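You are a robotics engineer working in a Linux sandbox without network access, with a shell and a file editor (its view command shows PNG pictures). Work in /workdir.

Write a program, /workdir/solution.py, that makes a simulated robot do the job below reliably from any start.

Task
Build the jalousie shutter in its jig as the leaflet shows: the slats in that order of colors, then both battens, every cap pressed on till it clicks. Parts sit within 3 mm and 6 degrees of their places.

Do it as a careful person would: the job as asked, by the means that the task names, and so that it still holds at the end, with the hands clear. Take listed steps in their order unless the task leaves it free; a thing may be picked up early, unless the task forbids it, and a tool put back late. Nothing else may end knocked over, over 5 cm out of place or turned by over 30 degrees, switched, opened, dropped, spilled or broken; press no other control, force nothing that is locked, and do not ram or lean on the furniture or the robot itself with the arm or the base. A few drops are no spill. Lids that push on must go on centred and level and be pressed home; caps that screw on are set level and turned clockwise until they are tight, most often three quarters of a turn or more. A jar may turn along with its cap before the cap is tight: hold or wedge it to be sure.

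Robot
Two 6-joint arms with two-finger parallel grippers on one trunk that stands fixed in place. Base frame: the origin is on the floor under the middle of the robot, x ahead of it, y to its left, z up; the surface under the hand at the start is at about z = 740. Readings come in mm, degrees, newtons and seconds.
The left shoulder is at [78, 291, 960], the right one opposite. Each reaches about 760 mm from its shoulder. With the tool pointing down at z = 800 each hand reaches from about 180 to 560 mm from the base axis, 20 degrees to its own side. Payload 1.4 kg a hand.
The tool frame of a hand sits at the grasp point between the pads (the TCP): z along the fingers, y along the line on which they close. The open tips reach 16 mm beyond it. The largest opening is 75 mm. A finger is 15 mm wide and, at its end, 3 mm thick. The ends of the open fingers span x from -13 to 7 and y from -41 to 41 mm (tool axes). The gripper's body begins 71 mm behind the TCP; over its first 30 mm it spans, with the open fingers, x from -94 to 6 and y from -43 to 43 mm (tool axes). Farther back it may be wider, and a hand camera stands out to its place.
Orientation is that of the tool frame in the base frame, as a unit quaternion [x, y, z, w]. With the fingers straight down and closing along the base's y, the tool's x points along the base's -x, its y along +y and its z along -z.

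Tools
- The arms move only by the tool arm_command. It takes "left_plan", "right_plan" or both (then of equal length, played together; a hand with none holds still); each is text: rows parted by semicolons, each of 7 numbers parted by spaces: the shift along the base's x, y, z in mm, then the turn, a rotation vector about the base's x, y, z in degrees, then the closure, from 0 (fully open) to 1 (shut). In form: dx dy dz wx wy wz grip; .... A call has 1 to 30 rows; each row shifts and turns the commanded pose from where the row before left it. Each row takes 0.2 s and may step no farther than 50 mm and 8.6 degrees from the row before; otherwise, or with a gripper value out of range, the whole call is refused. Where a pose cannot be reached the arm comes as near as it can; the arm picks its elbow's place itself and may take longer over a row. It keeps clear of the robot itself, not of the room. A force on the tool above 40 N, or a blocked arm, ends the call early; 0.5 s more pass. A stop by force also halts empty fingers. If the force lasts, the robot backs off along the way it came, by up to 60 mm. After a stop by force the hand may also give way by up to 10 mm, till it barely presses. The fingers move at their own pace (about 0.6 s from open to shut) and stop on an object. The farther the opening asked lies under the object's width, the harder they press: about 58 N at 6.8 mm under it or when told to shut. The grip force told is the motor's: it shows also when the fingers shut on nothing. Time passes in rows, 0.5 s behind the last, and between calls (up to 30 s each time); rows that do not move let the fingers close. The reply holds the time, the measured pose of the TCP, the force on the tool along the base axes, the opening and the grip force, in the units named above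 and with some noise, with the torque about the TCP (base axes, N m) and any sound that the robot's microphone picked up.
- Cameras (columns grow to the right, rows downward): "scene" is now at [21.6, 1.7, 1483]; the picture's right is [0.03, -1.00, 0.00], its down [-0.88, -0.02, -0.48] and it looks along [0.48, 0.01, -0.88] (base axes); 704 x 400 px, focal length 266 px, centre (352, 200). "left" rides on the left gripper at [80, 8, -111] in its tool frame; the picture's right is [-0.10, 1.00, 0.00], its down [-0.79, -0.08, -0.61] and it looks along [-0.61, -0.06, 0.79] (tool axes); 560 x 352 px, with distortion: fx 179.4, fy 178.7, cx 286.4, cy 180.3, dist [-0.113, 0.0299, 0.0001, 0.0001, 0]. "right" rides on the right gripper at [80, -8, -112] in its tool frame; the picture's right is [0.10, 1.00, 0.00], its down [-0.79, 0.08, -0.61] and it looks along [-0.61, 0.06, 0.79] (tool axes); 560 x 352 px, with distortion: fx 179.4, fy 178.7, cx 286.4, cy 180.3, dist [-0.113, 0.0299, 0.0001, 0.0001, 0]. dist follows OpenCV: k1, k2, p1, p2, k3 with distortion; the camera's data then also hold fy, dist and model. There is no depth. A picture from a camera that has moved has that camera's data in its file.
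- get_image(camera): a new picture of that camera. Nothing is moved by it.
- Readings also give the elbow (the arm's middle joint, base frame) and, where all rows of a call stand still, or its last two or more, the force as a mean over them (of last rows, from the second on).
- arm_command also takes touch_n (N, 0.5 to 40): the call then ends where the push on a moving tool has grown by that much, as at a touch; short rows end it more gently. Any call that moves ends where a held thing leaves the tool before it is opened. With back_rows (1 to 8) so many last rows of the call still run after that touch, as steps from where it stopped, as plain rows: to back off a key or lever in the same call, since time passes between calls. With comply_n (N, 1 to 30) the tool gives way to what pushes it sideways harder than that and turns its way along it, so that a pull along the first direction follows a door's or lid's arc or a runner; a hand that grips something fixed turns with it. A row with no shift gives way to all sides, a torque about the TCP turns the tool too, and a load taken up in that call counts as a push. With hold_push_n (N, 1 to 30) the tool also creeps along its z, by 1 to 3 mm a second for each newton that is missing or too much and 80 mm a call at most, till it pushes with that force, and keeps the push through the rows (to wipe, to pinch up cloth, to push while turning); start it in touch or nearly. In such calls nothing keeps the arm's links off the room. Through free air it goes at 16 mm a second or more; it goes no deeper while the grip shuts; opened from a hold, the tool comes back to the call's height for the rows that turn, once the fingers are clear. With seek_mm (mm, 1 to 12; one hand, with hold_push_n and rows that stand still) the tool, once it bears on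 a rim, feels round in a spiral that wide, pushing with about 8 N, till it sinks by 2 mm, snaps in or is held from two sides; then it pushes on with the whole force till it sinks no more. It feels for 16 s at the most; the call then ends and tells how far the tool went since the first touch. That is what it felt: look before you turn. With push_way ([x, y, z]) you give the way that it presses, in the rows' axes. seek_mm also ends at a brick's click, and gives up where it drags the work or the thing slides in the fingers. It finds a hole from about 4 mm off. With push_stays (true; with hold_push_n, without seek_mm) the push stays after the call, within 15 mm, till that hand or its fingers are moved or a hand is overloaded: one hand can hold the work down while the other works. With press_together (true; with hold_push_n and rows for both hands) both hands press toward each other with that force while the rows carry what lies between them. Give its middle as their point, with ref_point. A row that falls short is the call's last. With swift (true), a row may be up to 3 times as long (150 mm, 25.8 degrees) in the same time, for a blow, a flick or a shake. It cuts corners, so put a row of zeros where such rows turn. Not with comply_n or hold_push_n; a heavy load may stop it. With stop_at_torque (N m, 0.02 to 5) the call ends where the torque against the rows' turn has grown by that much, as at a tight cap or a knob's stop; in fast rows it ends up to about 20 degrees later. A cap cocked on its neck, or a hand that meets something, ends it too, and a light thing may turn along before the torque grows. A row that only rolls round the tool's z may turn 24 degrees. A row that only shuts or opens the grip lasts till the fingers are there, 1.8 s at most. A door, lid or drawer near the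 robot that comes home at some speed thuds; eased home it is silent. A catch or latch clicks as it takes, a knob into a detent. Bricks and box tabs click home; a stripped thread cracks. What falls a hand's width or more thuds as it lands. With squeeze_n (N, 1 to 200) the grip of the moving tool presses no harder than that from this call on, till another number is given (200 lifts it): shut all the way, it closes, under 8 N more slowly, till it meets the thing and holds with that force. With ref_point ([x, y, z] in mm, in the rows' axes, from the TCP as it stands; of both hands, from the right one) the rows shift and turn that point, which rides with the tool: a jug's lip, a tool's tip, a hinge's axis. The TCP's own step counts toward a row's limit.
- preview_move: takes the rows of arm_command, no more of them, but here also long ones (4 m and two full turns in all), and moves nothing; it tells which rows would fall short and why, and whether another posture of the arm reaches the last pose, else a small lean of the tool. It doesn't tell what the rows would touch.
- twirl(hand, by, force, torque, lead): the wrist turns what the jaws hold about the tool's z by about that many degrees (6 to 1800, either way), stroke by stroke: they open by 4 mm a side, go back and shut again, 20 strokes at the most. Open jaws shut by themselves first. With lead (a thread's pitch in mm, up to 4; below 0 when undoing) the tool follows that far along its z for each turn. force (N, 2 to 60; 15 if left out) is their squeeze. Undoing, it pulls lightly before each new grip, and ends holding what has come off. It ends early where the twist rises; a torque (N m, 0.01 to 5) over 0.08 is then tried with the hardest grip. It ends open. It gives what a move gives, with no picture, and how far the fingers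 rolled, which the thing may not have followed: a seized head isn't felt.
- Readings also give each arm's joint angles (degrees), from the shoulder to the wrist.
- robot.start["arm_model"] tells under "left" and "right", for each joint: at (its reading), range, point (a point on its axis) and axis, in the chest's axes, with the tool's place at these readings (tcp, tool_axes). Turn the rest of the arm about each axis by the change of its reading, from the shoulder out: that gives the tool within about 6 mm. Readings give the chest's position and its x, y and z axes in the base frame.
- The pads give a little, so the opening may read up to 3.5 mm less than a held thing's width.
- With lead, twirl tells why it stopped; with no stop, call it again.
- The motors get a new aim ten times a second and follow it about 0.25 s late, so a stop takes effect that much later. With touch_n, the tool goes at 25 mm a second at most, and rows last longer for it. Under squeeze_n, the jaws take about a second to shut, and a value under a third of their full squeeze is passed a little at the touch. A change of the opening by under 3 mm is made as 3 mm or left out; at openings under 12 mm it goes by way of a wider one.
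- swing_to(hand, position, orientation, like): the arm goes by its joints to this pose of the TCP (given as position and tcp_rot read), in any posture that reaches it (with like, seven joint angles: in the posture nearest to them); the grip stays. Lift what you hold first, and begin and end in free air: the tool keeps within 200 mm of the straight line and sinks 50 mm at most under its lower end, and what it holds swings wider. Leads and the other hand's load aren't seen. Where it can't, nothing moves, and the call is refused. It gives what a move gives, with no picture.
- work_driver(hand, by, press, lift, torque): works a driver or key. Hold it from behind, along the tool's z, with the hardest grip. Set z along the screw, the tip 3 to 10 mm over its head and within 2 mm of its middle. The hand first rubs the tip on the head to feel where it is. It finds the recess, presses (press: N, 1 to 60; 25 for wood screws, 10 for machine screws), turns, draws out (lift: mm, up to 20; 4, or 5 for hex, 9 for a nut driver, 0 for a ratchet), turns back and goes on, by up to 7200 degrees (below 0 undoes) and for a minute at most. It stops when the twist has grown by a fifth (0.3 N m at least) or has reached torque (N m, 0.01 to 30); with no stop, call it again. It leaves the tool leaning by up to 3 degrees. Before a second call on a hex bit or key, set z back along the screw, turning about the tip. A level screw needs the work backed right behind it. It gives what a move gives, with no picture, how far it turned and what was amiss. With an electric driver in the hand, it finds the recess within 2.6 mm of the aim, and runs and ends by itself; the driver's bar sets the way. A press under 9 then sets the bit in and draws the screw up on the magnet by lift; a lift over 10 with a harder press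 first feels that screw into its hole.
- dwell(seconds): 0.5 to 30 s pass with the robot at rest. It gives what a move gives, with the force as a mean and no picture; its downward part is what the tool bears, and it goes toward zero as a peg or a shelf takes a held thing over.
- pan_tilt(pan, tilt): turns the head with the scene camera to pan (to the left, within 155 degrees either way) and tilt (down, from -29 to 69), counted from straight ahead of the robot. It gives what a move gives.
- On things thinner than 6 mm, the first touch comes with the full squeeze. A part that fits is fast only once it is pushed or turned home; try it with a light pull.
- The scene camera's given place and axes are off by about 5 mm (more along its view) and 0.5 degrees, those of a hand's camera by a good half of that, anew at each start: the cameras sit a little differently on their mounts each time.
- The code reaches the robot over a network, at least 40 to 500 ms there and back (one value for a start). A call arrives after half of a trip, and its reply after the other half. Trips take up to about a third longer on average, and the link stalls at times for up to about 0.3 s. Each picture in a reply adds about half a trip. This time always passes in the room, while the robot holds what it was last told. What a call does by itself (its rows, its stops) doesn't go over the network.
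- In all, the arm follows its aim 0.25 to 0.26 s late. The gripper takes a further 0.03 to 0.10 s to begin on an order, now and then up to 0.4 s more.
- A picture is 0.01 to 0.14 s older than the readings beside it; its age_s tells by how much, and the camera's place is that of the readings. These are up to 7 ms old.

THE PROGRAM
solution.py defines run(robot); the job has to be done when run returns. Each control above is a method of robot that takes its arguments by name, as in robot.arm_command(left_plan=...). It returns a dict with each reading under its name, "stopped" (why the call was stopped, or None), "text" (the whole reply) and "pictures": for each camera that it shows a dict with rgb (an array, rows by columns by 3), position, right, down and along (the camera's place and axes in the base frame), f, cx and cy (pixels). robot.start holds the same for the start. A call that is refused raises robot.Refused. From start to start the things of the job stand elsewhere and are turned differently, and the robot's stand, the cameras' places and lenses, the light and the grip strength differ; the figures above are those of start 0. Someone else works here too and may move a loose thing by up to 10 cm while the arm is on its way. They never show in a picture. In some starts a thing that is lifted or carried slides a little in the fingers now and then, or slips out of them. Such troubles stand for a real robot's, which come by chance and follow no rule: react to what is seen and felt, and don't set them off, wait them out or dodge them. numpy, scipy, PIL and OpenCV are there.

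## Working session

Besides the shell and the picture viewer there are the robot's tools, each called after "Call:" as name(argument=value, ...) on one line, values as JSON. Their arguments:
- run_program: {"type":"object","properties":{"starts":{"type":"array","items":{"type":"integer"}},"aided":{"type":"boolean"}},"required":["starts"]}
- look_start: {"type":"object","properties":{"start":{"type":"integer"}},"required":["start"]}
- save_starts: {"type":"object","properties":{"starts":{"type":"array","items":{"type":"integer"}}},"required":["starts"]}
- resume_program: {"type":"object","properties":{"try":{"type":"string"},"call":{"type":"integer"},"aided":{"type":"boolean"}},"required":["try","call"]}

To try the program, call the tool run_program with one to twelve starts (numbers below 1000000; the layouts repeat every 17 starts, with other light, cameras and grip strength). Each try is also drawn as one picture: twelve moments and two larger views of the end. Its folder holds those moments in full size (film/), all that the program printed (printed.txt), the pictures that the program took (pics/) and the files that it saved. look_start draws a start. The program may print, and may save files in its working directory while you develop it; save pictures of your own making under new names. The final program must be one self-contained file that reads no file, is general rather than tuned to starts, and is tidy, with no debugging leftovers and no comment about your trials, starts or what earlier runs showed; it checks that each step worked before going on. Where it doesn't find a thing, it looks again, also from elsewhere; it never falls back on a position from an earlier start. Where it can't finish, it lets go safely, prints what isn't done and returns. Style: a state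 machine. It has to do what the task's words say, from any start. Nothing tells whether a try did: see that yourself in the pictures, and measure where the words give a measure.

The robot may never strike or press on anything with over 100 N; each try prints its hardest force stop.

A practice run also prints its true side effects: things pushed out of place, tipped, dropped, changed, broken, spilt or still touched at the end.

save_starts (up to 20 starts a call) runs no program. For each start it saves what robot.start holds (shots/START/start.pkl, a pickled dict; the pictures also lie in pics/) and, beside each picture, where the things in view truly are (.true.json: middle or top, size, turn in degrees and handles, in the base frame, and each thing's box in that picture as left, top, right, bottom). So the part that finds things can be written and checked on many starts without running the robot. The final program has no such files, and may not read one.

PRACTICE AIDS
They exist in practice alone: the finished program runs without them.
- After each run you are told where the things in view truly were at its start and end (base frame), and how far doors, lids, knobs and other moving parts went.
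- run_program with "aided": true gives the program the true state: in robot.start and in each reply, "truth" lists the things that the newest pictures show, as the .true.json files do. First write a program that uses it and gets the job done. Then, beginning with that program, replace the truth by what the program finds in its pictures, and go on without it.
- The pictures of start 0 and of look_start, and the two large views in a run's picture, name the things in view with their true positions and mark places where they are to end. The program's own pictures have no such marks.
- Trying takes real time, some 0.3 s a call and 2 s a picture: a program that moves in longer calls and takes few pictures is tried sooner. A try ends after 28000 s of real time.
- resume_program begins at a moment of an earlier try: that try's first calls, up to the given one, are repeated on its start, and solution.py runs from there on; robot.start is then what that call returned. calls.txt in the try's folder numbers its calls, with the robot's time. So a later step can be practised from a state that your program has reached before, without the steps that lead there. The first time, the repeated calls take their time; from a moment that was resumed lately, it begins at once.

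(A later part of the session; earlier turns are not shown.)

```bash
cd /workdir; cat src/a_geo.py src/d_survey.py
```

```text
"""Builds the jalousie shutter in its jig: six slats, two battens, four caps.

The shutter frame is the reference for everything. Cameras and parts are located by fitting
the edges of solid models to the pictures, and each arm is calibrated against the frame as
it works. Lengths are in mm, angles in degrees, and poses are 4 x 4 matrices in the base frame.
"""
import contextlib
import copy
import itertools
import re

import cv2
import numpy as np
from scipy.linalg import block_diag, eigvalsh
from scipy.sparse.csgraph import dijkstra
from scipy.spatial import ConvexHull
from scipy.spatial.transform import Rotation

X, Y, Z = 0, 1, 2
TABLE = 740.0


# ---------------------------------------------------------------- poses

def shift(x=0.0, y=0.0, z=0.0):
    offset = np.stack(np.broadcast_arrays(x, y, z), -1)
    pose = np.tile(np.eye(4), offset.shape[:-1] + (1, 1))
    pose[..., :3, 3] = offset
    return pose


def turn(axis, degrees):
    angle = np.radians(degrees)
    i, j = (axis + 1) % 3, (axis + 2) % 3
    pose = np.tile(np.eye(4), np.shape(angle) + (1, 1))
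    pose[..., i, i] = pose[..., j, j] = np.cos(angle)
    pose[..., j, i], pose[..., i, j] = np.sin(angle), -np.sin(angle)
    return pose


def inverse(pose):
    return np.linalg.inv(pose)


def carry(pose, points):
    return points @ np.swapaxes(pose[..., :3, :3], -1, -2) + pose[..., None, :3, 3]


def difference(start, end):
    """The shift and the rotation vector, along the base axes, from one pose to another."""
    rotation = Rotation.from_matrix(end[..., :3, :3] @ np.swapaxes(start[..., :3, :3], -1, -2))
    return np.concatenate([end[..., :3, 3] - start[..., :3, 3], rotation.as_rotvec(degrees=True)], -1)


def moved(pose, step):
    """A pose after a shift and a turn, both along the base axes."""
    step = np.asarray(step, float)
    result = pose.copy()
    result[..., :3, :3] = Rotation.from_rotvec(step[..., 3:], degrees=True).as_matrix() @ pose[..., :3, :3]
    result[..., :3, 3] += step[..., :3]
    return result


def gap(start, end):
    """The distance and the angle between two poses."""
    step = difference(start, end)
    return norm(step[..., :3]), norm(step[..., 3:])


def norm(vectors):
    return np.linalg.norm(vectors, axis=-1)


def unit(vectors):
    return vectors / (norm(vectors)[..., None] + 1e-9)


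def grid(*axes):
    return np.array(list(itertools.product(*axes)), float)


DOWN = turn(Y, 180.0)


# ---------------------------------------------------------------- solids

class Solid:
    """A convex body, given by its corners."""

    def __init__(self, corners):
        hull = ConvexHull(corners)
        self.corners = hull.points[hull.vertices]
        self.middle = (self.corners.min(0) + self.corners.max(0)) / 2
        self.extent = self.corners.max(0) - self.middle
        self.triangles = hull.points[hull.simplices]
        self.planes, face = np.unique(hull.equations.round(5) + 0.0, axis=0, return_inverse=True)
        edges = [(np.delete(hull.simplices[a], k), face[a], face[b])
                 for a, beside in enumerate(hull.neighbors) for k, b in enumerate(beside) if face[a] < face[b]]
        self.edges = hull.points[np.array([edge[0] for edge in edges])]
        self.sides = np.array([edge[1:] for edge in edges])

    def distance(self, points):
        """A lower bound of the distance from each point; negative inside."""
        heights = self.planes[:, :3] @ np.reshape(points, (-1, 3)).T + self.planes[:, 3:]
        return heights.max(0).reshape(np.shape(points)[:-1])

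    def hides(self, points, eye, grown):
        """Tells for each point whether the grown solid lies between it and the eye."""
        height = points @ self.planes[:, :3].T + self.planes[:, 3] - grown
        rise = (eye - points) @ self.planes[:, :3].T + 1e-9
        crossing = -height / rise
        enters = np.where(rise < 0, crossing, 3.0 / norm(eye - points)[:, None]).max(1)
        return enters < np.where(rise > 0, crossing, 1.0).min(1)

    def outline(self, eye, spacing, rounding):
        """Rows of point, tangent and inward direction along the silhouette, evenly spread as the eye sees them."""
        facing = self.planes[:, :3] @ eye + self.planes[:, 3] > 0
        on_rim, rows = facing[self.sides[:, 0]] != facing[self.sides[:, 1]], []
        for (a, b), faces in zip(self.edges[on_rim], self.planes[self.sides[on_rim], :3].sum(1)):
            outward = unit(np.cross(a - eye, b - a))
            outward *= np.sign(outward @ faces)
            count = max(1, round(norm(b - a) / spacing), round(norm(unit(a - eye) - unit(b - eye)) / 0.03))
            odds = (np.arange(count) + 0.5) * norm(a - eye) / ((count - np.arange(count) - 0.5) * norm(b - eye))
            points = a + np.outer(odds / (1 + odds), b - a) + rounding * (outward - faces)
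            rows += [(point, unit(b - a), -outward) for point in points]
        return np.reshape(rows, (-1, 3, 3))

    def skin(self, spacing):
        """Points spread over the surface."""
        points = [self.corners]
        for triangle in self.triangles:
            count = int(norm(triangle - np.roll(triangle, 1, 0)).max() / spacing * 2) + 1
            shares = np.array([(i, j, count - i - j) for i in range(count + 1) for j in range(count + 1 - i)])
            points.append(shares @ triangle / count)
        points = np.vstack(points)
        first = np.unique((points / spacing).round(), axis=0, return_index=True)[1]
        return points[np.union1d(first, np.arange(len(self.corners)))]


def along(a, b, spacing):
    count = max(1, int(norm(b - a) / spacing + 0.5))
    return a + (b - a) * (np.arange(count)[:, None] + 0.5) / count


def box(xs, ys, zs):
    return Solid(grid(xs, ys, zs))


def lathe(profile, x=0.0, y=0.0, facets=16):
    angles = np.linspace(0, 2 * np.pi, facets, endpoint=False)
    return Solid([(x + r * np.cos(a), y + r * np.sin(a), z) for r, z in profile for a in angles])


class Thing:
    """A rigid thing in the room. One with a colour can be located by its edges."""
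    spacing, rounding = 6.0, 0.0

    def __init__(self, solids, pose, colour=None):
        self.solids, self.pose, self.colour = solids, pose, colour

    def edges(self, eye):
        return np.concatenate([solid.outline(eye, self.spacing, self.rounding) for solid in self.solids])

    def place(self):
        return self.pose[:3, 3]


def distance(points, things, far=60.0):
    """About how far each point is from the nearest thing, up to `far`."""
    flat = np.reshape(points, (-1, 3))
    columns, result = np.ascontiguousarray(flat.T, np.float32), np.full(len(flat), far)
    low, high = columns.min(1, initial=np.inf), columns.max(1, initial=-np.inf)
    for thing in things:
        for solid in thing.solids:
            middle, reach = carry(thing.pose, solid.middle[None])[0], np.abs(thing.pose[:3, :3]) @ solid.extent + far
            if (middle - reach < high).all() and (middle + reach > low).all():
                near = np.flatnonzero((np.abs(columns - middle[:, None].astype(np.float32)) < reach[:, None]).all(0))
                result[near] = np.minimum(result[near], solid.distance(carry(inverse(thing.pose), flat[near])))
    return result.reshape(np.shape(points)[:-1])


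# ---------------------------------------------------------------- the kit

FRAME_HALF, FRAME_INSIDE, FRAME_TOP = (98.0, 152.0), (66.7, 122.0), 47.0
GROOVES, GROOVE_SLANT, GROOVE_WIDTH = -105.0 + 36.0 * np.arange(6), 35.0, 7.8
PINS, PIN_RADIUS, PIN_TOP = grid((82.5, -82.5), (-110.0, 110.0)), 2.8, 64.0
SLAT_HALF = np.array([75.0, 3.5, 23.0])
BATTEN_HALF = np.array([152.0, 15.5, 4.5])
CAP_RADIUS, CAP_HEIGHT = 8.0, 14.0
SLAT_STANDS, HOLDER_PITCH = 31.0, 40.0
SLAT_COLOURS = ('red', 'yellow', 'blue')


class Frame(Thing):
    """The shutter frame, with its origin on the table, x across its rails and y toward its knob."""

    def __init__(self, pose):
        (xo, yo), (xi, yi), top = FRAME_HALF, FRAME_INSIDE, FRAME_TOP
        solids = [box((s * xi, s * xo), (-yo, yo), (0, top)) for s in (1, -1)]
        solids += [box((-xo, xo), (s * yi, s * yo), (0, top)) for s in (1, -1)]
        solids.append(lathe([(10, top), (10, 65)], y=137.0, facets=8))
        super().__init__(solids, pose, 'white')
        up, slope = (0, 0, 1), np.tan(np.radians(GROOVE_SLANT))
        half = GROOVE_WIDTH / 2 / np.cos(np.radians(GROOVE_SLANT))
        lines = [((-xo, -148, top), (-xo, 148, top), (1, 0, 0), up), ((-xo, -115, 0), (-xo, 115, 0), up, (-1, 0, 0))]
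        for s in (1, -1):
            lines += [((-94, s * yo, top), (94, s * yo, top), (0, -s, 0), up),
                      ((-63, s * yi, top), (63, s * yi, top), (0, s, 0), up),
                      ((-60, s * yi, 0), (60, s * yi, 0), up, (0, -s, 0)),
                      ((s * xi, -115, 0), (s * xi, 115, 0), up, (-s, 0, 0)),
                      ((s * xi, 90, top), (s * xi, 118, top), (s, 0, 0), up)]
            lines += [((s * xi, y + 11, top), (s * xi, y + 24, top), (s, 0, 0), up) for y in GROOVES[:-1]]
            lines += [((s * xi, y + w * half + slope * (top - 8), 8), (s * xi, y + w * half + slope * 10, top - 10),
                       (0, w, 0), (-s, 0, 0)) for y in GROOVES for w in (1, -1)]
        self.marks = np.array([(point, unit(b - a), bright, face) for a, b, bright, face in np.array(lines, float)
                               for point in along(a, b, 6.0 if a[Z] + b[Z] else 18.0)])

    def edges(self, eye):
        facing = (unit(eye - self.marks[:, 0]) * self.marks[:, 3]).sum(1) > 0.12
        return self.marks[facing, :3]


class Jig(Thing):
    def __init__(self, pose):
        corners = [box((x * 72, x * 122), (y * 126, y * 176), (0, 12)) for x, y in grid((1, -1), (1, -1))]
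        super().__init__(corners, pose)


class Pin(Thing):
    SOLID = lathe([(PIN_RADIUS, FRAME_TOP), (PIN_RADIUS, PIN_TOP - 0.6), (PIN_RADIUS - 0.6, PIN_TOP)], facets=10)
    spacing = 1.6

    def __init__(self, pose):
        super().__init__([self.SOLID], pose, 'bronze')

    def edges(self, eye):
        """From afar it is too thin to be measured."""
        return super().edges(eye) if norm(eye) < 380 else np.zeros((0, 3, 3))


class Slat(Thing):
    """Its x runs along its length, y through its thickness and z across its width."""
    SOLID, rounding = box(*zip(-SLAT_HALF, SLAT_HALF)), 1.0

    def __init__(self, pose, colour):
        super().__init__([self.SOLID], pose, colour)

    def stands(self):
        return abs(self.pose[Z, Z]) > 0.9


class Holder(Thing):
    """The piece of the holder that a slat stands in."""
    SOLIDS = [box((-45, 45), (-HOLDER_PITCH / 2, HOLDER_PITCH / 2), (-SLAT_STANDS, 22 - SLAT_STANDS))]

    def __init__(self, slat_pose):
        super().__init__(self.SOLIDS, slat_pose)


class Batten(Thing):
    """Its x runs along its length, y across its width and z along its holes."""
    SOLID, rounding = box(*zip(-BATTEN_HALF, BATTEN_HALF)), 1.0

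    def __init__(self, pose):
        super().__init__([self.SOLID], pose, 'green')


class Cap(Thing):
    """Its z runs from its mouth to its dome."""
    SOLID = lathe([(CAP_RADIUS, -7), (CAP_RADIUS, 3.6), (6.6, 5.2), (3.5, 6.5), (0.5, 7)])
    spacing = 2.0

    def __init__(self, pose):
        super().__init__([self.SOLID], pose, 'brass')

    def stands(self):
        return self.pose[Z, Z] > 0.9

    def edges(self, eye):
        """From nearby the dome's outline is lost in its glints."""
        rows = super().edges(eye)
        return rows[(rows[:, 0, Z] < 3.5) | (norm(eye) > 400)]


class Leaflet(Thing):
    """It stands on its lower edge; its y runs to the left and its z up the sheet."""
    LEAN, RAISED = 30.0, 13.0
    SOLIDS = [box((0, 4), (-210, 210), (0, 297))]

    def __init__(self, pose):
        super().__init__(self.SOLIDS, pose, 'white')


# ---------------------------------------------------------------- finding things

BENCH = np.array([[-380.0, -595.0], [450.0, 595.0]])
STRIPE = 10.7


def find_frame(view):
    frame = Frame(shift(560.0, 50.0, TABLE))
    sweep(view, frame, [], 260, 6.5, np.arange(-30, 31, 5))
    sweep(view, frame, [], 8, 2, np.arange(-4, 5))
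    if Fit(frame, [(view, frame)], [], spread(frame, (3, 3, 1e-3, 1e-3, 1e-3, 1))).share < 0.5:
        raise Trouble('the frame is not in sight')
    return frame


def coverage(view, slat, things):
    """How much of a standing slat's upper part shows its colour."""
    points = carry(slat.pose, grid(np.linspace(-68, 68, 12), (0,), (15, 21)))
    points = points[view.shows(points, things)]
    return np.minimum(sample(view.shade(slat.colour), view.project(points)), 1).mean() if len(points) > 6 else 0.0


class Bench:
    """All that stands on the table."""

    def __init__(self, view):
        self.frame = find_frame(view)
        self.pins, self.jig = [Pin(self.frame.pose @ shift(x, y)) for x, y in PINS], Jig(self.frame.pose)
        self.next_bench = Thing([box((-100, 700), (BENCH[0, Y] - 700, BENCH[0, Y] - 150), (0, 180))], self.frame.pose)
        self.holders, self.loose, self.fitted, self.mirages = [], [], [], []
        self.leaflet = Leaflet(self.frame.pose @ shift(220.0, 0.0, Leaflet.RAISED) @ turn(Y, Leaflet.LEAN))
        self.steady(view)
        sweep(view, self.leaflet, [self.frame], 130, 5, np.arange(-30, 31, 3), 2.0)
        sweep(view, self.leaflet, [self.frame], 8, 2, np.arange(-3, 4), 2.0)
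        fit = Fit(self.leaflet, [(view, self.leaflet)], [self.frame], spread(self.leaflet, (5, 5, 2, 0.5, 1, 2)))
        if fit.share < 0.4:
            raise Trouble('the leaflet is not in sight')

    def fixtures(self):
        return [self.frame, self.jig, self.leaflet, self.next_bench] + self.pins + self.fitted

    def landmarks(self):
        return [self.frame] + self.pins + [part for part in self.fitted if isinstance(part, Batten)]

    def add_fitted(self, part):
        self.fitted.append(part)
        if isinstance(part, Batten):
            self.frame.marks = self.frame.marks[distance(carry(self.frame.pose, self.frame.marks[:, 0]), [part]) > 1.5]

    def things(self, *without):
        return [thing for thing in self.fixtures() + self.holders + self.loose if thing not in without]

    def steady(self, view):
        """Corrects the pose of the head's camera by what it sees of the frame."""
        pairs = [(view, mark) for mark in self.landmarks()]
        best_fit(view, pairs, self.fixtures(), spread(view, (4, 4, 7, 0.4, 0.4, 0.4)), 0.8, 6)

    def take_stock(self, view):
        """Adds the loose parts that a view shows, and keeps the holder's empty pieces while it has not moved."""
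        for find in (self.find_slats, self.find_battens, self.find_caps):
            self.loose += [part for part in find(view) if self.is_new(part)]
        filled = [Holder(part.pose) for part in self.loose if isinstance(part, Slat) and part.stands()]
        if filled and self.in_holder(filled[0]):
            filled += [piece for piece in self.holders if distance(piece.place() - (0, 0, 20), filled) > 0]
        self.holders = filled or self.holders

    def in_holder(self, slat):
        return any(norm(slat.place() - piece.place()) < 12 for piece in self.holders)

    def is_new(self, part):
        return all(other.colour != part.colour or norm(other.place() - part.place()) > 20 for other in self.loose)

    def is_real(self, part):
        """Tells whether a part could lie there, and has not been looked for there in vain."""
        return (all(norm(part.place() - place) > 12 for place in self.mirages)
                and distance(carry(part.pose, part.SOLID.skin(14)), self.fixtures()).min() > -5)

    def blobs(self, view, colour, height, things):
        """Yields the places, at a height over the table, that each patch of a colour covers."""
        _, labels = cv2.connectedComponents((view.shade(colour) > 0.5).astype(np.uint8))
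        rows, columns = np.nonzero(labels)
        places = view.on_level(np.c_[columns, rows], TABLE + height)
        labels = labels[rows, columns] * (view.shows(places, things) & ~hidden(places, view.pose[:3, 3], self.fitted, 5))
        for label in np.unique(labels[labels > 0]):
            middle = carry(inverse(self.frame.pose), places[labels == label]).mean(0)[:2]
            if (BENCH[0] < middle).all() and (middle < BENCH[1]).all():
                yield places[labels == label]

    def long_blobs(self, view, colour, height):
        """Yields a pose, with its x along the patch, for each patch that is as long as a part."""
        for places in self.blobs(view, colour, height, self.fixtures()):
            if len(places) > 25:
                middle = places.mean(0)
                way = np.linalg.svd(places - middle, full_matrices=False)[2][0]
                ends = np.percentile((places - middle) @ way, (1, 99))
                if ends[1] - ends[0] > 90:
                    yield shift(*middle + way * ends.mean()) @ turn(Z, np.degrees(np.arctan2(way[Y], way[X])))

    def find_battens(self, view):
        found, things = [], self.fixtures()
        for pose in self.long_blobs(view, 'green', BATTEN_HALF[Z]):
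            batten = Batten(pose)
            sweep(view, batten, things, 21, 3, np.arange(-6, 7, 2))
            if sweep(view, batten, things, 4, 1, np.arange(-1.5, 2, 0.5)) > 0.55 and self.is_real(batten):
                found.append(batten)
        return found

    def find_slats(self, view):
        """The slats that stand in their holder, and any that lie flat."""
        candidates, found, things = [], [], self.fixtures()
        for colour in SLAT_COLOURS:
            for pose in self.long_blobs(view, colour, SLAT_STANDS):
                candidates.append(Slat(pose, colour))
            for pose in self.long_blobs(view, colour, SLAT_HALF[Y]):
                candidates.append(Slat(pose @ turn(X, 90.0), colour))
        for slat in candidates:
            sweep(view, slat, things, 40, 4, np.arange(-24, 25, 4))
        scores = np.array([sweep(view, slat, things, 4, 1, np.arange(-3, 4)) for slat in candidates])
        scores += [0.3 * self.in_holder(slat) for slat in candidates]
        for index in np.argsort(-scores)[:(scores > 0.45).sum()]:
            slat = candidates[index]
            behind = view.on_level(view.project(slat.place()[None]), TABLE)
            if self.is_real(slat) and not hidden(behind, view.pose[:3, 3], found, 8)[0]:
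                found += [slat] + (self.neighbours(view, slat) if slat.stands() else [])
        return [slat for index, slat in enumerate(found)
                if all(norm(slat.place() - other.place()) > 25 for other in found[:index])]

    def neighbours(self, view, first):
        """The slats in the other slots of the holder."""
        found, things = [], self.fixtures()
        for slot in range(1 - len(GROOVES), len(GROOVES)):
            pose = first.pose @ shift(y=slot * HOLDER_PITCH)
            slat = max((Slat(pose, colour) for colour in SLAT_COLOURS), key=lambda slat: coverage(view, slat, things))
            if slot and coverage(view, slat, things) > 0.6:
                found.append(slat)
        return found

    def find_caps(self, view):
        """The caps on the table, the clearest first."""
        found, things = [], self.things()
        for places in self.blobs(view, 'brass', CAP_HEIGHT / 2, things):
            if len(places) >= 3 and np.ptp(places, axis=0).max() < 45:
                cap = Cap(shift(*places.mean(0)))
                score = sweep(view, cap, things, 6, 1.5, width=1.5)
                if score > 0.55 and distance(cap.place(), things) > CAP_RADIUS - 2 and self.is_real(cap):
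                    found.append((score, cap))
        return [cap for _, cap in sorted(found, key=lambda candidate: -candidate[0])]

    def read_order(self, view):
        """How much the leaflet's view from above speaks for each colour in each groove, counted from the right."""
        spots = carry(self.leaflet.pose, grid((0,), np.arange(-208.0, -98.0), np.arange(54.0, 72.0, 2)))
        if not view.shows(spots, [self.frame]).all():
            return np.zeros((len(GROOVES), len(SLAT_COLOURS)))
        profile = sample(view.rgb, view.project(spots).reshape(110, -1, 2)).mean(1)
        first = np.convolve(profile.min(1), np.ones(round(len(GROOVES) * STRIPE)), 'valid').argmin()
        red, green, blue = profile[np.round(first + STRIPE * (np.arange(len(GROOVES)) + 0.5)).astype(int)].T
        return np.c_[red - 1.3 * green + 0.3 * blue, 0.7 * (green - blue), 1.2 * (blue - red) + 15]
```

```bash
cd /workdir; cat src/b_see.py; cat src/z_dev.py; cat build.py
```

```text
# ---------------------------------------------------------------- pictures

# Hue, its tolerance, and the saturation from which a colour counts in full.
HUES = {'red': (3, 12, 0.5), 'yellow': (48, 10, 0.55), 'blue': (218, 22, 0.35), 'green': (143, 20, 0.24),
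        'brass': (42, 22, 0.45)}
# How far an edge is off in a picture (pixels) and in the model (mm), and how much a whole outline swells (pixels).
NOISE, ROUGHNESS, FRINGE = 0.7, 0.4, 0.4


def sample(image, pixels):
    where = pixels.reshape(len(pixels), -1, 2).astype(np.float32)
    values = cv2.remap(image, where[..., 0], where[..., 1], cv2.INTER_LINEAR, borderMode=cv2.BORDER_REPLICATE)
    return values.reshape(pixels.shape[:-1] + image.shape[2:])


def white_balanced(rgb):
    pixels = rgb[::4, ::4].reshape(-1, 3) + 1
    greys = pixels[(pixels.min(1) > 0.75 * pixels.max(1)) & (pixels.min(1) > 50)]
    return rgb / np.median(greys / greys.mean(1, keepdims=True), 0) if len(greys) > 200 else rgb


class Lens:
    def __init__(self, picture):
        self.focal = np.array([picture['f'], picture.get('fy', picture['f'])], float)
        self.centre = np.array([picture['cx'], picture['cy']], float)
        self.distortion = np.array(picture.get('dist', np.zeros(5)), float)
        self.size = np.array(picture['rgb'].shape[1::-1])

    def pixels(self, points):
        """Where points, given in the camera's axes, appear."""
        flat = points[..., :2] / np.maximum(points[..., 2:], 1.0)
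        square = np.minimum((flat ** 2).sum(-1, keepdims=True), 25.0)
        k1, k2, p1, p2, k3 = self.distortion
        skew = 2 * flat[..., :1] * flat[..., 1:] * (p1, p2) + (square + 2 * flat ** 2) * (p2, p1)
        return (flat * (1 + square * (k1 + square * (k2 + square * k3))) + skew) * self.focal + self.centre

    def rays(self, pixels):
        if not len(pixels):
            return np.zeros((0, 3))
        flat = (np.asarray(pixels, float).reshape(-1, 1, 2) - self.centre) / self.focal
        flat = cv2.undistortPointsIter(flat, np.eye(3), self.distortion, None, None, (cv2.TERM_CRITERIA_COUNT, 30, 0))
        return unit(np.c_[flat[:, 0], np.ones(len(flat))])

    def covers(self, points, border=4):
        pixels = self.pixels(points)
        return (points[..., Z] > 15) & (pixels > border).all(-1) & (pixels < self.size - 1 - border).all(-1)


def camera_pose(picture):
    pose = shift(*picture['position'])
    axes = np.array([picture['right'], picture['down'], picture['along']], float).T
    pose[:3, :3] = Rotation.from_matrix(axes).as_matrix()
    return pose


def hidden(points, eye, things, grown):
    result = np.zeros(len(points), bool)
    for thing in things:
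        back = inverse(thing.pose)
        local, local_eye = carry(back, points), carry(back, eye[None])[0]
        for solid in thing.solids:
            result |= solid.hides(local, local_eye, grown)
    return result


class View:
    """A camera at a pose, the robot's parts that may be in its way, and its picture once it is taken."""

    def __init__(self, lens, pose, robot_parts, rgb=None):
        self.lens, self.pose, self.robot_parts, self.shades = lens, pose, robot_parts, {}
        if rgb is not None:
            self.rgb = white_balanced(np.asarray(rgb, np.float32))
            self.hue, saturation, value = cv2.split(cv2.cvtColor(self.rgb, cv2.COLOR_RGB2HSV))
            self.saturation = saturation * value / (value + 8)

    def shade(self, colour):
        """An image that rises by about one from the surroundings into a thing of this colour."""
        if colour not in self.shades:
            if colour not in HUES:
                self.shades[colour] = {'white': self.rgb.min(2) / 20, 'black': self.rgb.max(2) / -30,
                                       'bronze': self.rgb[..., 2] / -20}[colour]
            else:
                hue, tolerance, full = HUES[colour]
                off = np.abs((self.hue - hue + 180) % 360 - 180)
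                self.shades[colour] = (np.clip((tolerance - off) / 5 + 1, 0, 1)
                                       * np.clip(self.saturation / full * 1.6 - 0.6, 0, 1.3))
        return self.shades[colour]

    def project(self, points):
        return self.lens.pixels(carry(inverse(self.pose), points))

    def on_level(self, pixels, height):
        """Where the rays through these pixels meet a level plane."""
        rays, eye = self.lens.rays(pixels) @ self.pose[:3, :3].T, self.pose[:3, 3]
        return eye + rays * (height - eye[Z]) / np.minimum(rays[:, Z:], -1e-3)

    def shows(self, points, others):
        eye = self.pose[:3, 3]
        return (self.lens.covers(carry(inverse(self.pose), points))
                & ~hidden(points, eye, others, 0.5) & ~hidden(points, eye, self.robot_parts, 1.5))


class Edges:
    """The edge points of a thing that a view should show."""

    def __init__(self, view, thing, things):
        self.view, self.thing = view, thing
        rows = thing.edges(carry(inverse(thing.pose), view.pose[None, :3, 3])[0])
        points, eye = carry(thing.pose, rows[:, 0]), view.pose[:3, 3]
        rows = rows[view.shows(points, [other for other in things if other is not thing])
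                    & ~hidden(points, eye, [thing], -0.2 - 0.3 * thing.rounding)]
        self.points = carry(thing.pose, rows[:, 0])
        self.pixels = view.project(self.points)
        slopes = np.stack([(view.project(self.points + 0.01 * axis) - self.pixels) * 100 for axis in np.eye(3)], 2)
        tangent, inward = (np.einsum('nij,nj->ni', slopes, rows[:, k] @ thing.pose[:3, :3].T) for k in (1, 2))
        self.tangents = unit(tangent)
        self.normals = self.tangents[:, ::-1] * (-1, 1)
        self.normals *= np.sign((self.normals * inward).sum(1))[:, None]
        self.gradients = np.einsum('ni,nij->nj', self.normals, slopes)
        self.tolerances = np.hypot(NOISE, ROUGHNESS * norm(self.gradients))
        self.offsets = self.trust = np.zeros(len(rows))

    def slopes(self, mover):
        """How the points move along their normals, in pixels, as the thing or the camera moves."""
        lever = np.cross(self.points - mover.pose[:3, 3], self.gradients) * np.radians(1)
        return np.c_[self.gradients, lever] * (-1 if mover is self.view else 1)

    def search(self, reach):
        """Finds the picture's edge near each point, along its normal."""
        if not len(self.points):
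            return self
        steps = np.arange(-np.ceil(reach) - 3, np.ceil(reach) + 3.1, 0.5)
        pixels = (self.pixels[:, None, None] + self.normals[:, None, None] * steps[:, None, None]
                  + self.tangents[:, None, None] * np.array([-0.8, 0, 0.8])[:, None])
        colours = sample(self.view.rgb, pixels).mean(2)
        shade = sample(self.view.shade(self.thing.colour), pixels).mean(2)
        change = colours[:, 2:] - colours[:, :-2]
        change = norm(change[:, :-2] + 2 * change[:, 1:-1] + change[:, 2:]) / 7
        before, peak, after, steps = change[:, :-2], change[:, 1:-1], change[:, 2:], steps[3:-3]
        trust = np.clip(shade[:, 5:-1] - shade[:, :-6], 0, 1) * np.clip(peak / 8 - 0.25, 0, 1)
        trust *= (peak >= before) & (peak > after)
        best = np.arange(len(trust)), (trust * np.sqrt(peak) * np.exp(-0.5 * (steps / reach) ** 2)).argmax(1)
        bend = np.minimum(before[best] - 2 * peak[best] + after[best], -1e-6)
        self.offsets = steps[best[1]] + np.clip(0.25 * (before[best] - after[best]) / bend, -0.5, 0.5)
        self.trust = trust[best]
        return self


def spread(mover, sizes, about=None):
    """The covariance of a pose that may be off by these shifts and turns, along the axes of `about`."""
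    about = shift(*mover.pose[:3, 3]) if about is None else about
    axes, slopes = about[:3, :3], np.zeros((6, 6))
    slopes[:3, :3] = slopes[3:, 3:] = axes
    slopes[:3, 3:] = np.cross(axes.T, mover.pose[:3, 3] - about[:3, 3]).T * np.radians(1)
    return slopes @ np.diag(np.square(sizes)) @ slopes.T


def blur(mover, pairs, things, covariance):
    """By how many pixels the edges may be off."""
    slopes = np.vstack([Edges(view, thing, things).slopes(mover) for view, thing in pairs])
    return np.sqrt(np.percentile(((slopes @ covariance) * slopes).sum(1), 80)) if len(slopes) else 0.0


class Fit:
    """Moves a thing or a camera until the pictured edges agree with the model's.

    `pairs` lists the views and things to compare, and `covariance` tells how far the pose may be off.
    `share` is the part of the edges that agree; `merit` also heeds the direction that has the least support.
    """

    def __init__(self, mover, pairs, things, covariance, guess=np.zeros(6)):
        start, prior = mover.pose, block_diag(inverse(covariance), np.eye(len(pairs)) / FRINGE ** 2)
        mover.pose = moved(start, guess)
        reach = np.clip(blur(mover, pairs, things, covariance) * 1.5, 2, 8)
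        for radius in [*np.geomspace(reach, 1.5, 2 + int(np.log(reach) * 2.5)), 1.5]:
            self.edges = [Edges(view, thing, things).search(radius) for view, thing in pairs]
            offsets, trust, tolerances = (np.concatenate([getattr(edges, name) for edges in self.edges])
                                          for name in ('offsets', 'trust', 'tolerances'))
            fringes = np.eye(len(pairs)).repeat([len(edges.points) for edges in self.edges], 0)
            slopes = np.c_[np.vstack([edges.slopes(mover) for edges in self.edges]), fringes] / tolerances[:, None]
            misses = offsets = offsets / tolerances
            pull = prior[:, :6] @ difference(mover.pose, start)
            for _ in range(5):
                weights = trust / (1 + (1.5 * misses / radius) ** 2) ** 2
                normal = slopes.T @ (slopes * weights[:, None]) + prior
                step = np.linalg.solve(normal, slopes.T @ (weights * offsets) + pull)
                misses = offsets - slopes @ step
            mover.pose = moved(mover.pose, step[:6])
        self.pose, self.covariance = mover.pose, inverse(normal)[:6, :6]
        self.information, self.pull = inverse(self.covariance) - prior[:6, :6], slopes[:, :6].T @ (weights * misses)
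        agree = (np.abs(misses) < 1.15) & (trust > 0.25)
        self.count, self.share = int(agree.sum()), agree.sum() / max(len(agree), 1)
        support = eigvalsh(slopes[agree].T @ slopes[agree] + prior / 20, slopes.T @ slopes + prior / 20)
        self.merit = (2 * self.share + support[0]) / 3


def best_fit(mover, pairs, things, covariance, enough, tries):
    """Fits from the given pose and, until a fit has `enough` merit, from other likely ones."""
    start, best, chance = mover.pose, None, np.random.default_rng(0)
    for attempt in range(tries):
        mover.pose = start
        fit = Fit(mover, pairs, things, covariance, chance.multivariate_normal(np.zeros(6), covariance) * (attempt > 0))
        if best is None or fit.count * fit.merit ** 2 > best.count * best.merit ** 2:
            best = fit
        if best.merit >= enough:
            break
    mover.pose = best.pose
    return best


def turn_to_frame(view, frame, things, swing):
    """Turns a camera, by up to `swing` about each axis, to where the frame's edges lie best."""
    edges = Edges(view, frame, things)
    if not len(edges.points):
        return
    light = cv2.GaussianBlur(view.rgb.min(2), (0, 0), 1.5)
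    rise = np.dstack([cv2.Sobel(light, cv2.CV_32F, 1, 0), cv2.Sobel(light, cv2.CV_32F, 0, 1)]) / 8
    coarse, fine = np.arange(-swing, swing + 0.1, 1.5), np.arange(-swing, swing + 0.1, 0.6)
    turns = grid(fine, fine, coarse) @ view.pose[:3, :3].T
    flow = np.stack([edges.pixels - view.project(carry(moved(view.pose, np.r_[0, 0, 0, axis]) @ inverse(view.pose),
                                                       edges.points)) for axis in np.eye(3)])
    scores = []
    for part in np.array_split(turns, 8):
        found = sample(rise, edges.pixels + np.tensordot(part, flow, 1))
        scores.append(np.tanh(((found * edges.normals).sum(2) - np.abs((found * edges.tangents).sum(2))) / 4).sum(1))
    view.pose = moved(view.pose, np.r_[0, 0, 0, turns[np.concatenate(scores).argmax()]])


def sweep(view, thing, things, reach, step, yaws=(0.0,), width=1.2):
    """Slides and turns a thing on the table to where its outline stands out most; tells how much it does."""
    steps = np.arange(-reach, reach + 0.1, step)
    offsets, shade = grid(steps, steps, (0,)), view.shade(thing.colour)
    start, best = thing.pose, (0.0, thing.pose)
    for yaw in yaws:
        thing.pose = moved(start, (0, 0, 0, 0, 0, yaw))
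        edges = Edges(view, thing, things)
        few = slice(None, None, len(edges.points) // 70 + 1)
        if len(edges.points) > 5:
            pixels, across = view.project(edges.points[few] + offsets[:, None]), edges.normals[few] * width
            scores = np.clip(sample(shade, pixels + across) - sample(shade, pixels - across), -0.5, 1).mean(1)
            if scores.max() > best[0]:
                best = scores.max(), shift(*offsets[scores.argmax()]) @ thing.pose
    thing.pose = best[1]
    return best[0]


# ================================================================ DEV ONLY
import pickle, time, os, sys, traceback
np.set_printoptions(suppress=True, linewidth=220, precision=2)
DEV = dict(calls=0, log=None, n=0, job=None, t0=time.time(), truth={}, t=0.0)
def dlog(*a):
    if DEV['log'] is None: DEV['log'] = open('dev.txt', 'w')
    print('[%d %.0fs/%.0fs]' % (DEV['calls'], DEV['t'], time.time() - DEV['t0']), *a, file=DEV['log'], flush=True)
def _overlay(view, edge_list, text, k=2):
    im = cv2.resize(np.clip(view.rgb, 0, 255).astype(np.uint8)[..., ::-1], None, fx=k, fy=k, interpolation=cv2.INTER_CUBIC)
    im = np.ascontiguousarray(im)
    for e in edge_list:
        for p, o, t in zip(e.pixels, e.offsets / e.tolerances * .7, e.trust):
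            c = tuple(int(round(v * 16)) for v in (p + .5) * k - .5)
            cv2.circle(im, c, 20, (0, 255, 0) if t > 0.25 and abs(o) < 0.8 else (255, 0, 255), -1, cv2.LINE_AA, 4)
    if im.shape[1] != 704 * k: im = np.ascontiguousarray(im[::-1, ::-1])
    cv2.putText(im, text, (4, 18), 0, .6, (0, 255, 255), 1)
    return im
_best_fit = best_fit
def best_fit(mover, pairs, things, covariance, enough, tries):
    start = mover.pose
    fit = _best_fit(mover, pairs, things, covariance, enough, tries)
    DEV['n'] += 1
    kind = type(pairs[0][1]).__name__
    d = difference(start, fit.pose)
    each = [(int(((np.abs(e.offsets) < 1.15 * e.tolerances) & (e.trust > .25)).sum()), len(e.points)) for e in fit.edges if len(e.points)]
    text = 'f%03d %s n=%d share=%.2f merit=%.2f' % (DEV['n'], kind, fit.count, fit.share, fit.merit)
    dlog('   ', text, each, 'moved', d, 'sd', np.sqrt(np.diag(fit.covariance)))
    os.makedirs('ov', exist_ok=True)
    saved = [(v, v.rgb, v.hue, v.saturation, v.shades) for v in dict.fromkeys(v for v, _ in pairs)]
    for v, *_ in saved: v.rgb, v.hue, v.saturation, v.shades = None, None, None, {}
    with open('ov/f%03d.pkl' % DEV['n'], 'wb') as f: _Pickler(f).dump((mover, start, pairs, things, covariance, DEV.get('last_truth')))
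    for v, *rest in saved: v.rgb, v.hue, v.saturation, v.shades = rest
    views = list(dict.fromkeys(v for v, _ in pairs))
    cv2.imwrite('ov/f%03d.jpg' % DEV['n'], np.vstack([_overlay(v, [e for e in fit.edges if e.view is v], text) for v in views]), [1, 88])
    return fit
_call, _picture = Link.call, Link.picture
def _note_truth(r):
    for t in r.get('truth') or []:
        DEV['truth'].setdefault(t['name'], {})[tuple(t['centre'])] = (DEV['calls'], t)
def call(self, control, **kw):
    DEV['calls'] += 1
    try: r = _call(self, control, **kw)
    except Trouble as e:
        dlog('REFUSED', control, kw, e); raise
    DEV['t'] = r['t']
    known = ('t:', 'left_', 'right_', 'chest', 'head', 'left joints', 'right joints')
    extra = [l for l in r['text'].split('\n') if not l.startswith(known)]
    side = 'left' if 'left_plan' in kw or kw.get('hand') == 'left' else 'right'
    rows = kw.get(side + '_plan', '').count(';') + 1
    dlog('      call', control, side, rows, {k: v for k, v in kw.items() if 'plan' not in k and k not in ('position', 'orientation', 'hand')} or '', 'F', r[side + '_force'], 'w', r[side + '_grip_width'], r['stopped'] or '', extra or '')
    return r
def picture(self, camera):
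    DEV['calls'] += 1
    r = self.ask('get_image', camera=camera)
    DEV['last_truth'] = r.get('truth')
    dlog('      picture', camera)
    DEV.setdefault('pics', {})[r['pictures'][camera]['rgb'][::16, ::16].tobytes()] = (DEV['calls'], camera)
    return r['pictures'][camera]
Link.call, Link.picture = call, picture
_view_init = View.__init__
def view_init(self, lens, pose, parts, rgb=None):
    _view_init(self, lens, pose, parts, rgb)
    if rgb is not None: self.source = DEV.get('pics', {}).get(rgb[::16, ::16].tobytes())
View.__init__ = view_init
_send = Arm.send
def send(self, orders, **k):
    before = self.joints
    r = _send(self, orders, **k)
    with open('moves.pkl', 'ab') as f:
        pickle.dump(dict(call=DEV['calls'], name=self.name, state=DEV['job'].state.__name__, orders=solve_joints(self.side, np.array(orders))[0], before=before, joints=self.joints, sense=self.sense, held=self.part is not None, read=self.reading('joint angles'), force=self.reading('force')), f)
    return r
Arm.send = send
_settle = Arm.settle
def settle(self, pose, *a, **k):
    r = _settle(self, pose, *a, **k)
    dlog('    settled', self.name, difference(pose, self.tool()), 'q', self.joints.round())
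    return r
Arm.settle = settle
_line = Arm.line
def line(self, pose, *a, **k):
    r = _line(self, pose, *a, **k)
    dlog('    line end', self.name, difference(pose, self.tool()))
    return r
Arm.line = line
_locate = Crew.locate
def locate(self, part, views, *a):
    r = _locate(self, part, views, *a)
    job = DEV['job']
    rel = part.place() - self.bench.frame.place()
    msg = ''
    T = DEV.get('last_truth') or []
    F = DEV.setdefault('F', None)
    for t in T:
        if t['name'] == 'shutter frame' and F is None: F = DEV['F'] = np.r_[t['centre'][:2], TABLE]
    key = {Slat: 'slat', Batten: 'batten', Cap: 'cap'}[type(part)]
    c = [np.array(t['centre']) - F for t in T if t['name'].endswith(key)] if F is not None else []
    if c:
        rel = carry(inverse(self.bench.frame.pose), part.place()[None])[0]
        msg = 'truth err %s' % (rel - min(c, key=lambda p: norm(p - rel))).round(1)
    if job.target is not None and job.state.__name__ in ('present', 'insert', 'check', 'press', 'align', 'push_home'):
        msg += ' in berth axes %s' % difference(np.eye(4), inverse(job.berth.home) @ part.pose @ inverse(job.target) @ job.berth.home)
    dlog('    locate', r, rel.round(1), msg)
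    return r
Crew.locate = locate
class _Pickler(pickle.Pickler):
    def persistent_id(self, obj):
        if obj is DEV['robot']: return ('robot',)
        if isinstance(obj, type) and globals().get(obj.__name__) is obj and obj.__module__ == Job.__module__: return ('class', obj.__name__)
class _Unpickler(pickle.Unpickler):
    def persistent_load(self, key):
        return DEV['robot'] if key[0] == 'robot' else globals()[key[1]]
_step = Job.step
def step(self):
    name = self.state.__name__
    os.makedirs('ck', exist_ok=True)
    try:
        with open('ck/%d.pkl' % DEV['calls'], 'wb') as f: _Pickler(f).dump((self, DEV['n'], DEV.get('F')))
    except Exception as e: dlog('no checkpoint', e)
    dlog('STATE', name, getattr(self.berth, 'name', ''), getattr(self.arm, 'name', ''))
    if STOP and eval(STOP): self.state = None; return
    state = self.state
    def guarded():
        try: return state()
        except (ValueError, cv2.error): dlog(traceback.format_exc()); raise
    guarded.__name__ = name; self.state = guarded
    _step(self)
    if name in ('check', 'inspect'): dlog('   verdict', self.state.__name__)
    if name == 'choose' and self.state == self.pick:
        P = self.grip.poses[0]
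        dlog('   chose', self.arm.name, self.part.place().round(), 'pad', carry(P, PAD[None])[0].round(), 'z', P[:3, 2], 'cost', self.grip.costs)
    if name in ('survey', 'find_bench', 'rake', 'search') and self.crew.bench:
        dlog('   stock', ' '.join('%s%s' % (p.colour[:2], carry(inverse(self.crew.bench.frame.pose), p.place()[None])[0].round().astype(int).tolist()) for p in self.crew.bench.loose))
    if name == 'calibrate':
        for arm in self.crew.arms: dlog('   calibration', arm.name, 'mount', difference(MOUNTS[arm.side], arm.calibration.mount), '\n', arm.calibration.state)
Job.step = step
_print = print
def print(*a, **k):
    if 'file' in k: return _print(*a, **k)
    seen = DEV.setdefault('said', {}); seen[a] = seen.get(a, 0) + 1
    if (seen[a] < 3 and 'leaflet shows' not in str(a[0])): _print(*a, **k)
    if 'file' not in k: dlog('PRINT', *a)
def run(robot):
    DEV['robot'] = robot
    if RESUME:
        with open(RESUME, 'rb') as f: job, DEV['n'], DEV['F'] = _Unpickler(f).load()
        DEV['calls'] = int(os.path.basename(RESUME)[:-4])
        if PATCH: exec(PATCH)
    else: job = Job(robot)
    DEV['job'] = job
    try: job.run()
    except Exception:
        dlog(traceback.format_exc()); _print(traceback.format_exc()[-700:])
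    _print('real %.0f s, robot %.0f s, calls %d' % (time.time() - DEV['t0'], DEV['t'], DEV['calls']))
import sys,glob
args=dict(a.split('=',1) for a in sys.argv[1:] if '=' in a)
src=''.join(open(f).read() for f in sorted(glob.glob('/workdir/src/[a-h]_*.py')))
if 'final' not in sys.argv:
    src+='\nRESUME, STOP, PATCH = %r, %r, %r\n'%(args.get('resume') and '/workdir/runs/'+args['resume'],args.get('stop'),args.get('patch'))+open('/workdir/src/z_dev.py').read()
    if 'extra' in args: src+=open(args['extra']).read()
compile(src,'solution.py','exec')
open('/workdir/solution.py','w').write(src); print(len(src.split('\n')),'lines')
```

```bash
cd /workdir; grep -n "def search" -A 14 src/f_job.py; cat lg.sh ev.sh tmp/ed.py tmp/ck.py tmp/t47.py; ls runs | tail -20; df -h /workdir | tail -1
```

```text
319:    def search(self):
320-        """Looks from elsewhere for another part that might do."""
321-        bench, known = self.crew.bench, self.stock(self.berth.colour)
322-        bench.mirages = bench.mirages[-1:] if self.setbacks % 2 else []
323-        for view in self.crew.outlooks():
324-            bench.take_stock(view)
325-            if self.stock(self.berth.colour) != known:
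326-                return self.choose
327-        raise Trouble(f'no part for {self.berth.name} is in sight')
328-
329-    def choose(self):
330-        """Chooses a part and a grip. Caps that would be hard to get later are brought nearer before the battens go on."""
331-        self.replan()
332-        planner, parts = self.crew.planner, self.stock(self.berth.colour)
333-        caps = self.stock('brass') if self.berth.kind is Batten else []
#!/bin/bash
# lg.sh RUN [from-call] [to-call]
grep -v "call arm_command.*w [0-9.]*  *$" runs/$1/dev.txt | grep -v "  picture" | awk -v a=${2:-0} -v b=${3:-99999} '{n=substr($1,2)+0; if(substr($1,1,1)!="["||(n>=a&&n<=b))print}' | sed 's/  */ /g; s/\[ /[/g' | cut -c1-200
#!/bin/bash
# ev.sh RUN pattern before after : log around the prints that match
./lg.sh $1 | grep -v " Frame n\|stops so far" | sed 's/ sd .*//; s/ [0-9]*s\/[0-9]*s\]/]/' | grep -v "STATE recover" | grep -m ${5:-1} -B ${3:-8} -A ${4:-3} "PRINT $2" | cut -c1-170
def sub(f,a,b):
    f='/workdir/src/'+f; s=open(f).read(); assert s.count(a)==1,(f,s.count(a),a); open(f,'w').write(s.replace(a,b))
def between(f,a,b,new):
    f='/workdir/src/'+f; s=open(f).read(); assert s.count(a)==1,(f,s.count(a),a); i=s.index(a); j=s.index(b,i+1) if b else len(s); open(f,'w').write(s[:i]+new+s[j:])
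import sys,os
os.environ.setdefault('OMP_NUM_THREADS','1')
from common import *
def load_all(run=None):
    src=''.join(open(f).read() for f in sorted(glob.glob('/workdir/src/[a-h]_*.py')))
    return src+"\nRESUME=STOP=PATCH=None\n"+open('/workdir/src/z_dev.py').read()
exec(load_all())
print=_print; DEV['log']=sys.stdout; DEV['robot']=None
def ck(run,call):
    job,_,DEV['F']=_Unpickler(open(f'/workdir/runs/{run}/ck/{call}.pkl','rb')).load(); DEV['job']=job
    return job
exec(open('ck.py').read())
job=ck('019_start6',283); crew=job.crew; pl=crew.planner
cap=[c for c in crew.bench.loose if isinstance(c,Cap)][-1]; arm=crew.arms[1]; things=crew.bench.things(cap)
print(arm.calibration.state[0])
g=pl.grips(arm,Cap)
for P in g.poses[-14::2]:
    tools=cap.pose@SYMMETRIES[Cap]@P
    st=shift(*np.outer(-UPRIGHT,(0,16,40)))[:,None]@tools; st=np.concatenate([st,st[:1]@shift(z=-28)])
    slack=arm.calibration.solve(st)[1].min(0); room=pl.room(arm,st,np.full(len(tools),30.),things).min(0)
    head=np.degrees(np.arctan2(tools[:,1,2],tools[:,0,2]))
    print(round(float(np.degrees(np.arcsin(P[0,2]))),1),[(int(h),round(float(s)),round(float(r),1)) for h,s,r in zip(head,slack,room) if s>-6 and r>-8])
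015_start7
015_start9
016_start1
016_start12
016_start2
016_start3
016_start4
016_start6
016_start7
016_start9
017_start12
018_start12
019_start1
019_start2
019_start3
019_start4
019_start5
019_start6
019_start7
019_start9
/dev/vda        252G  5.2G   77G   7% /
```

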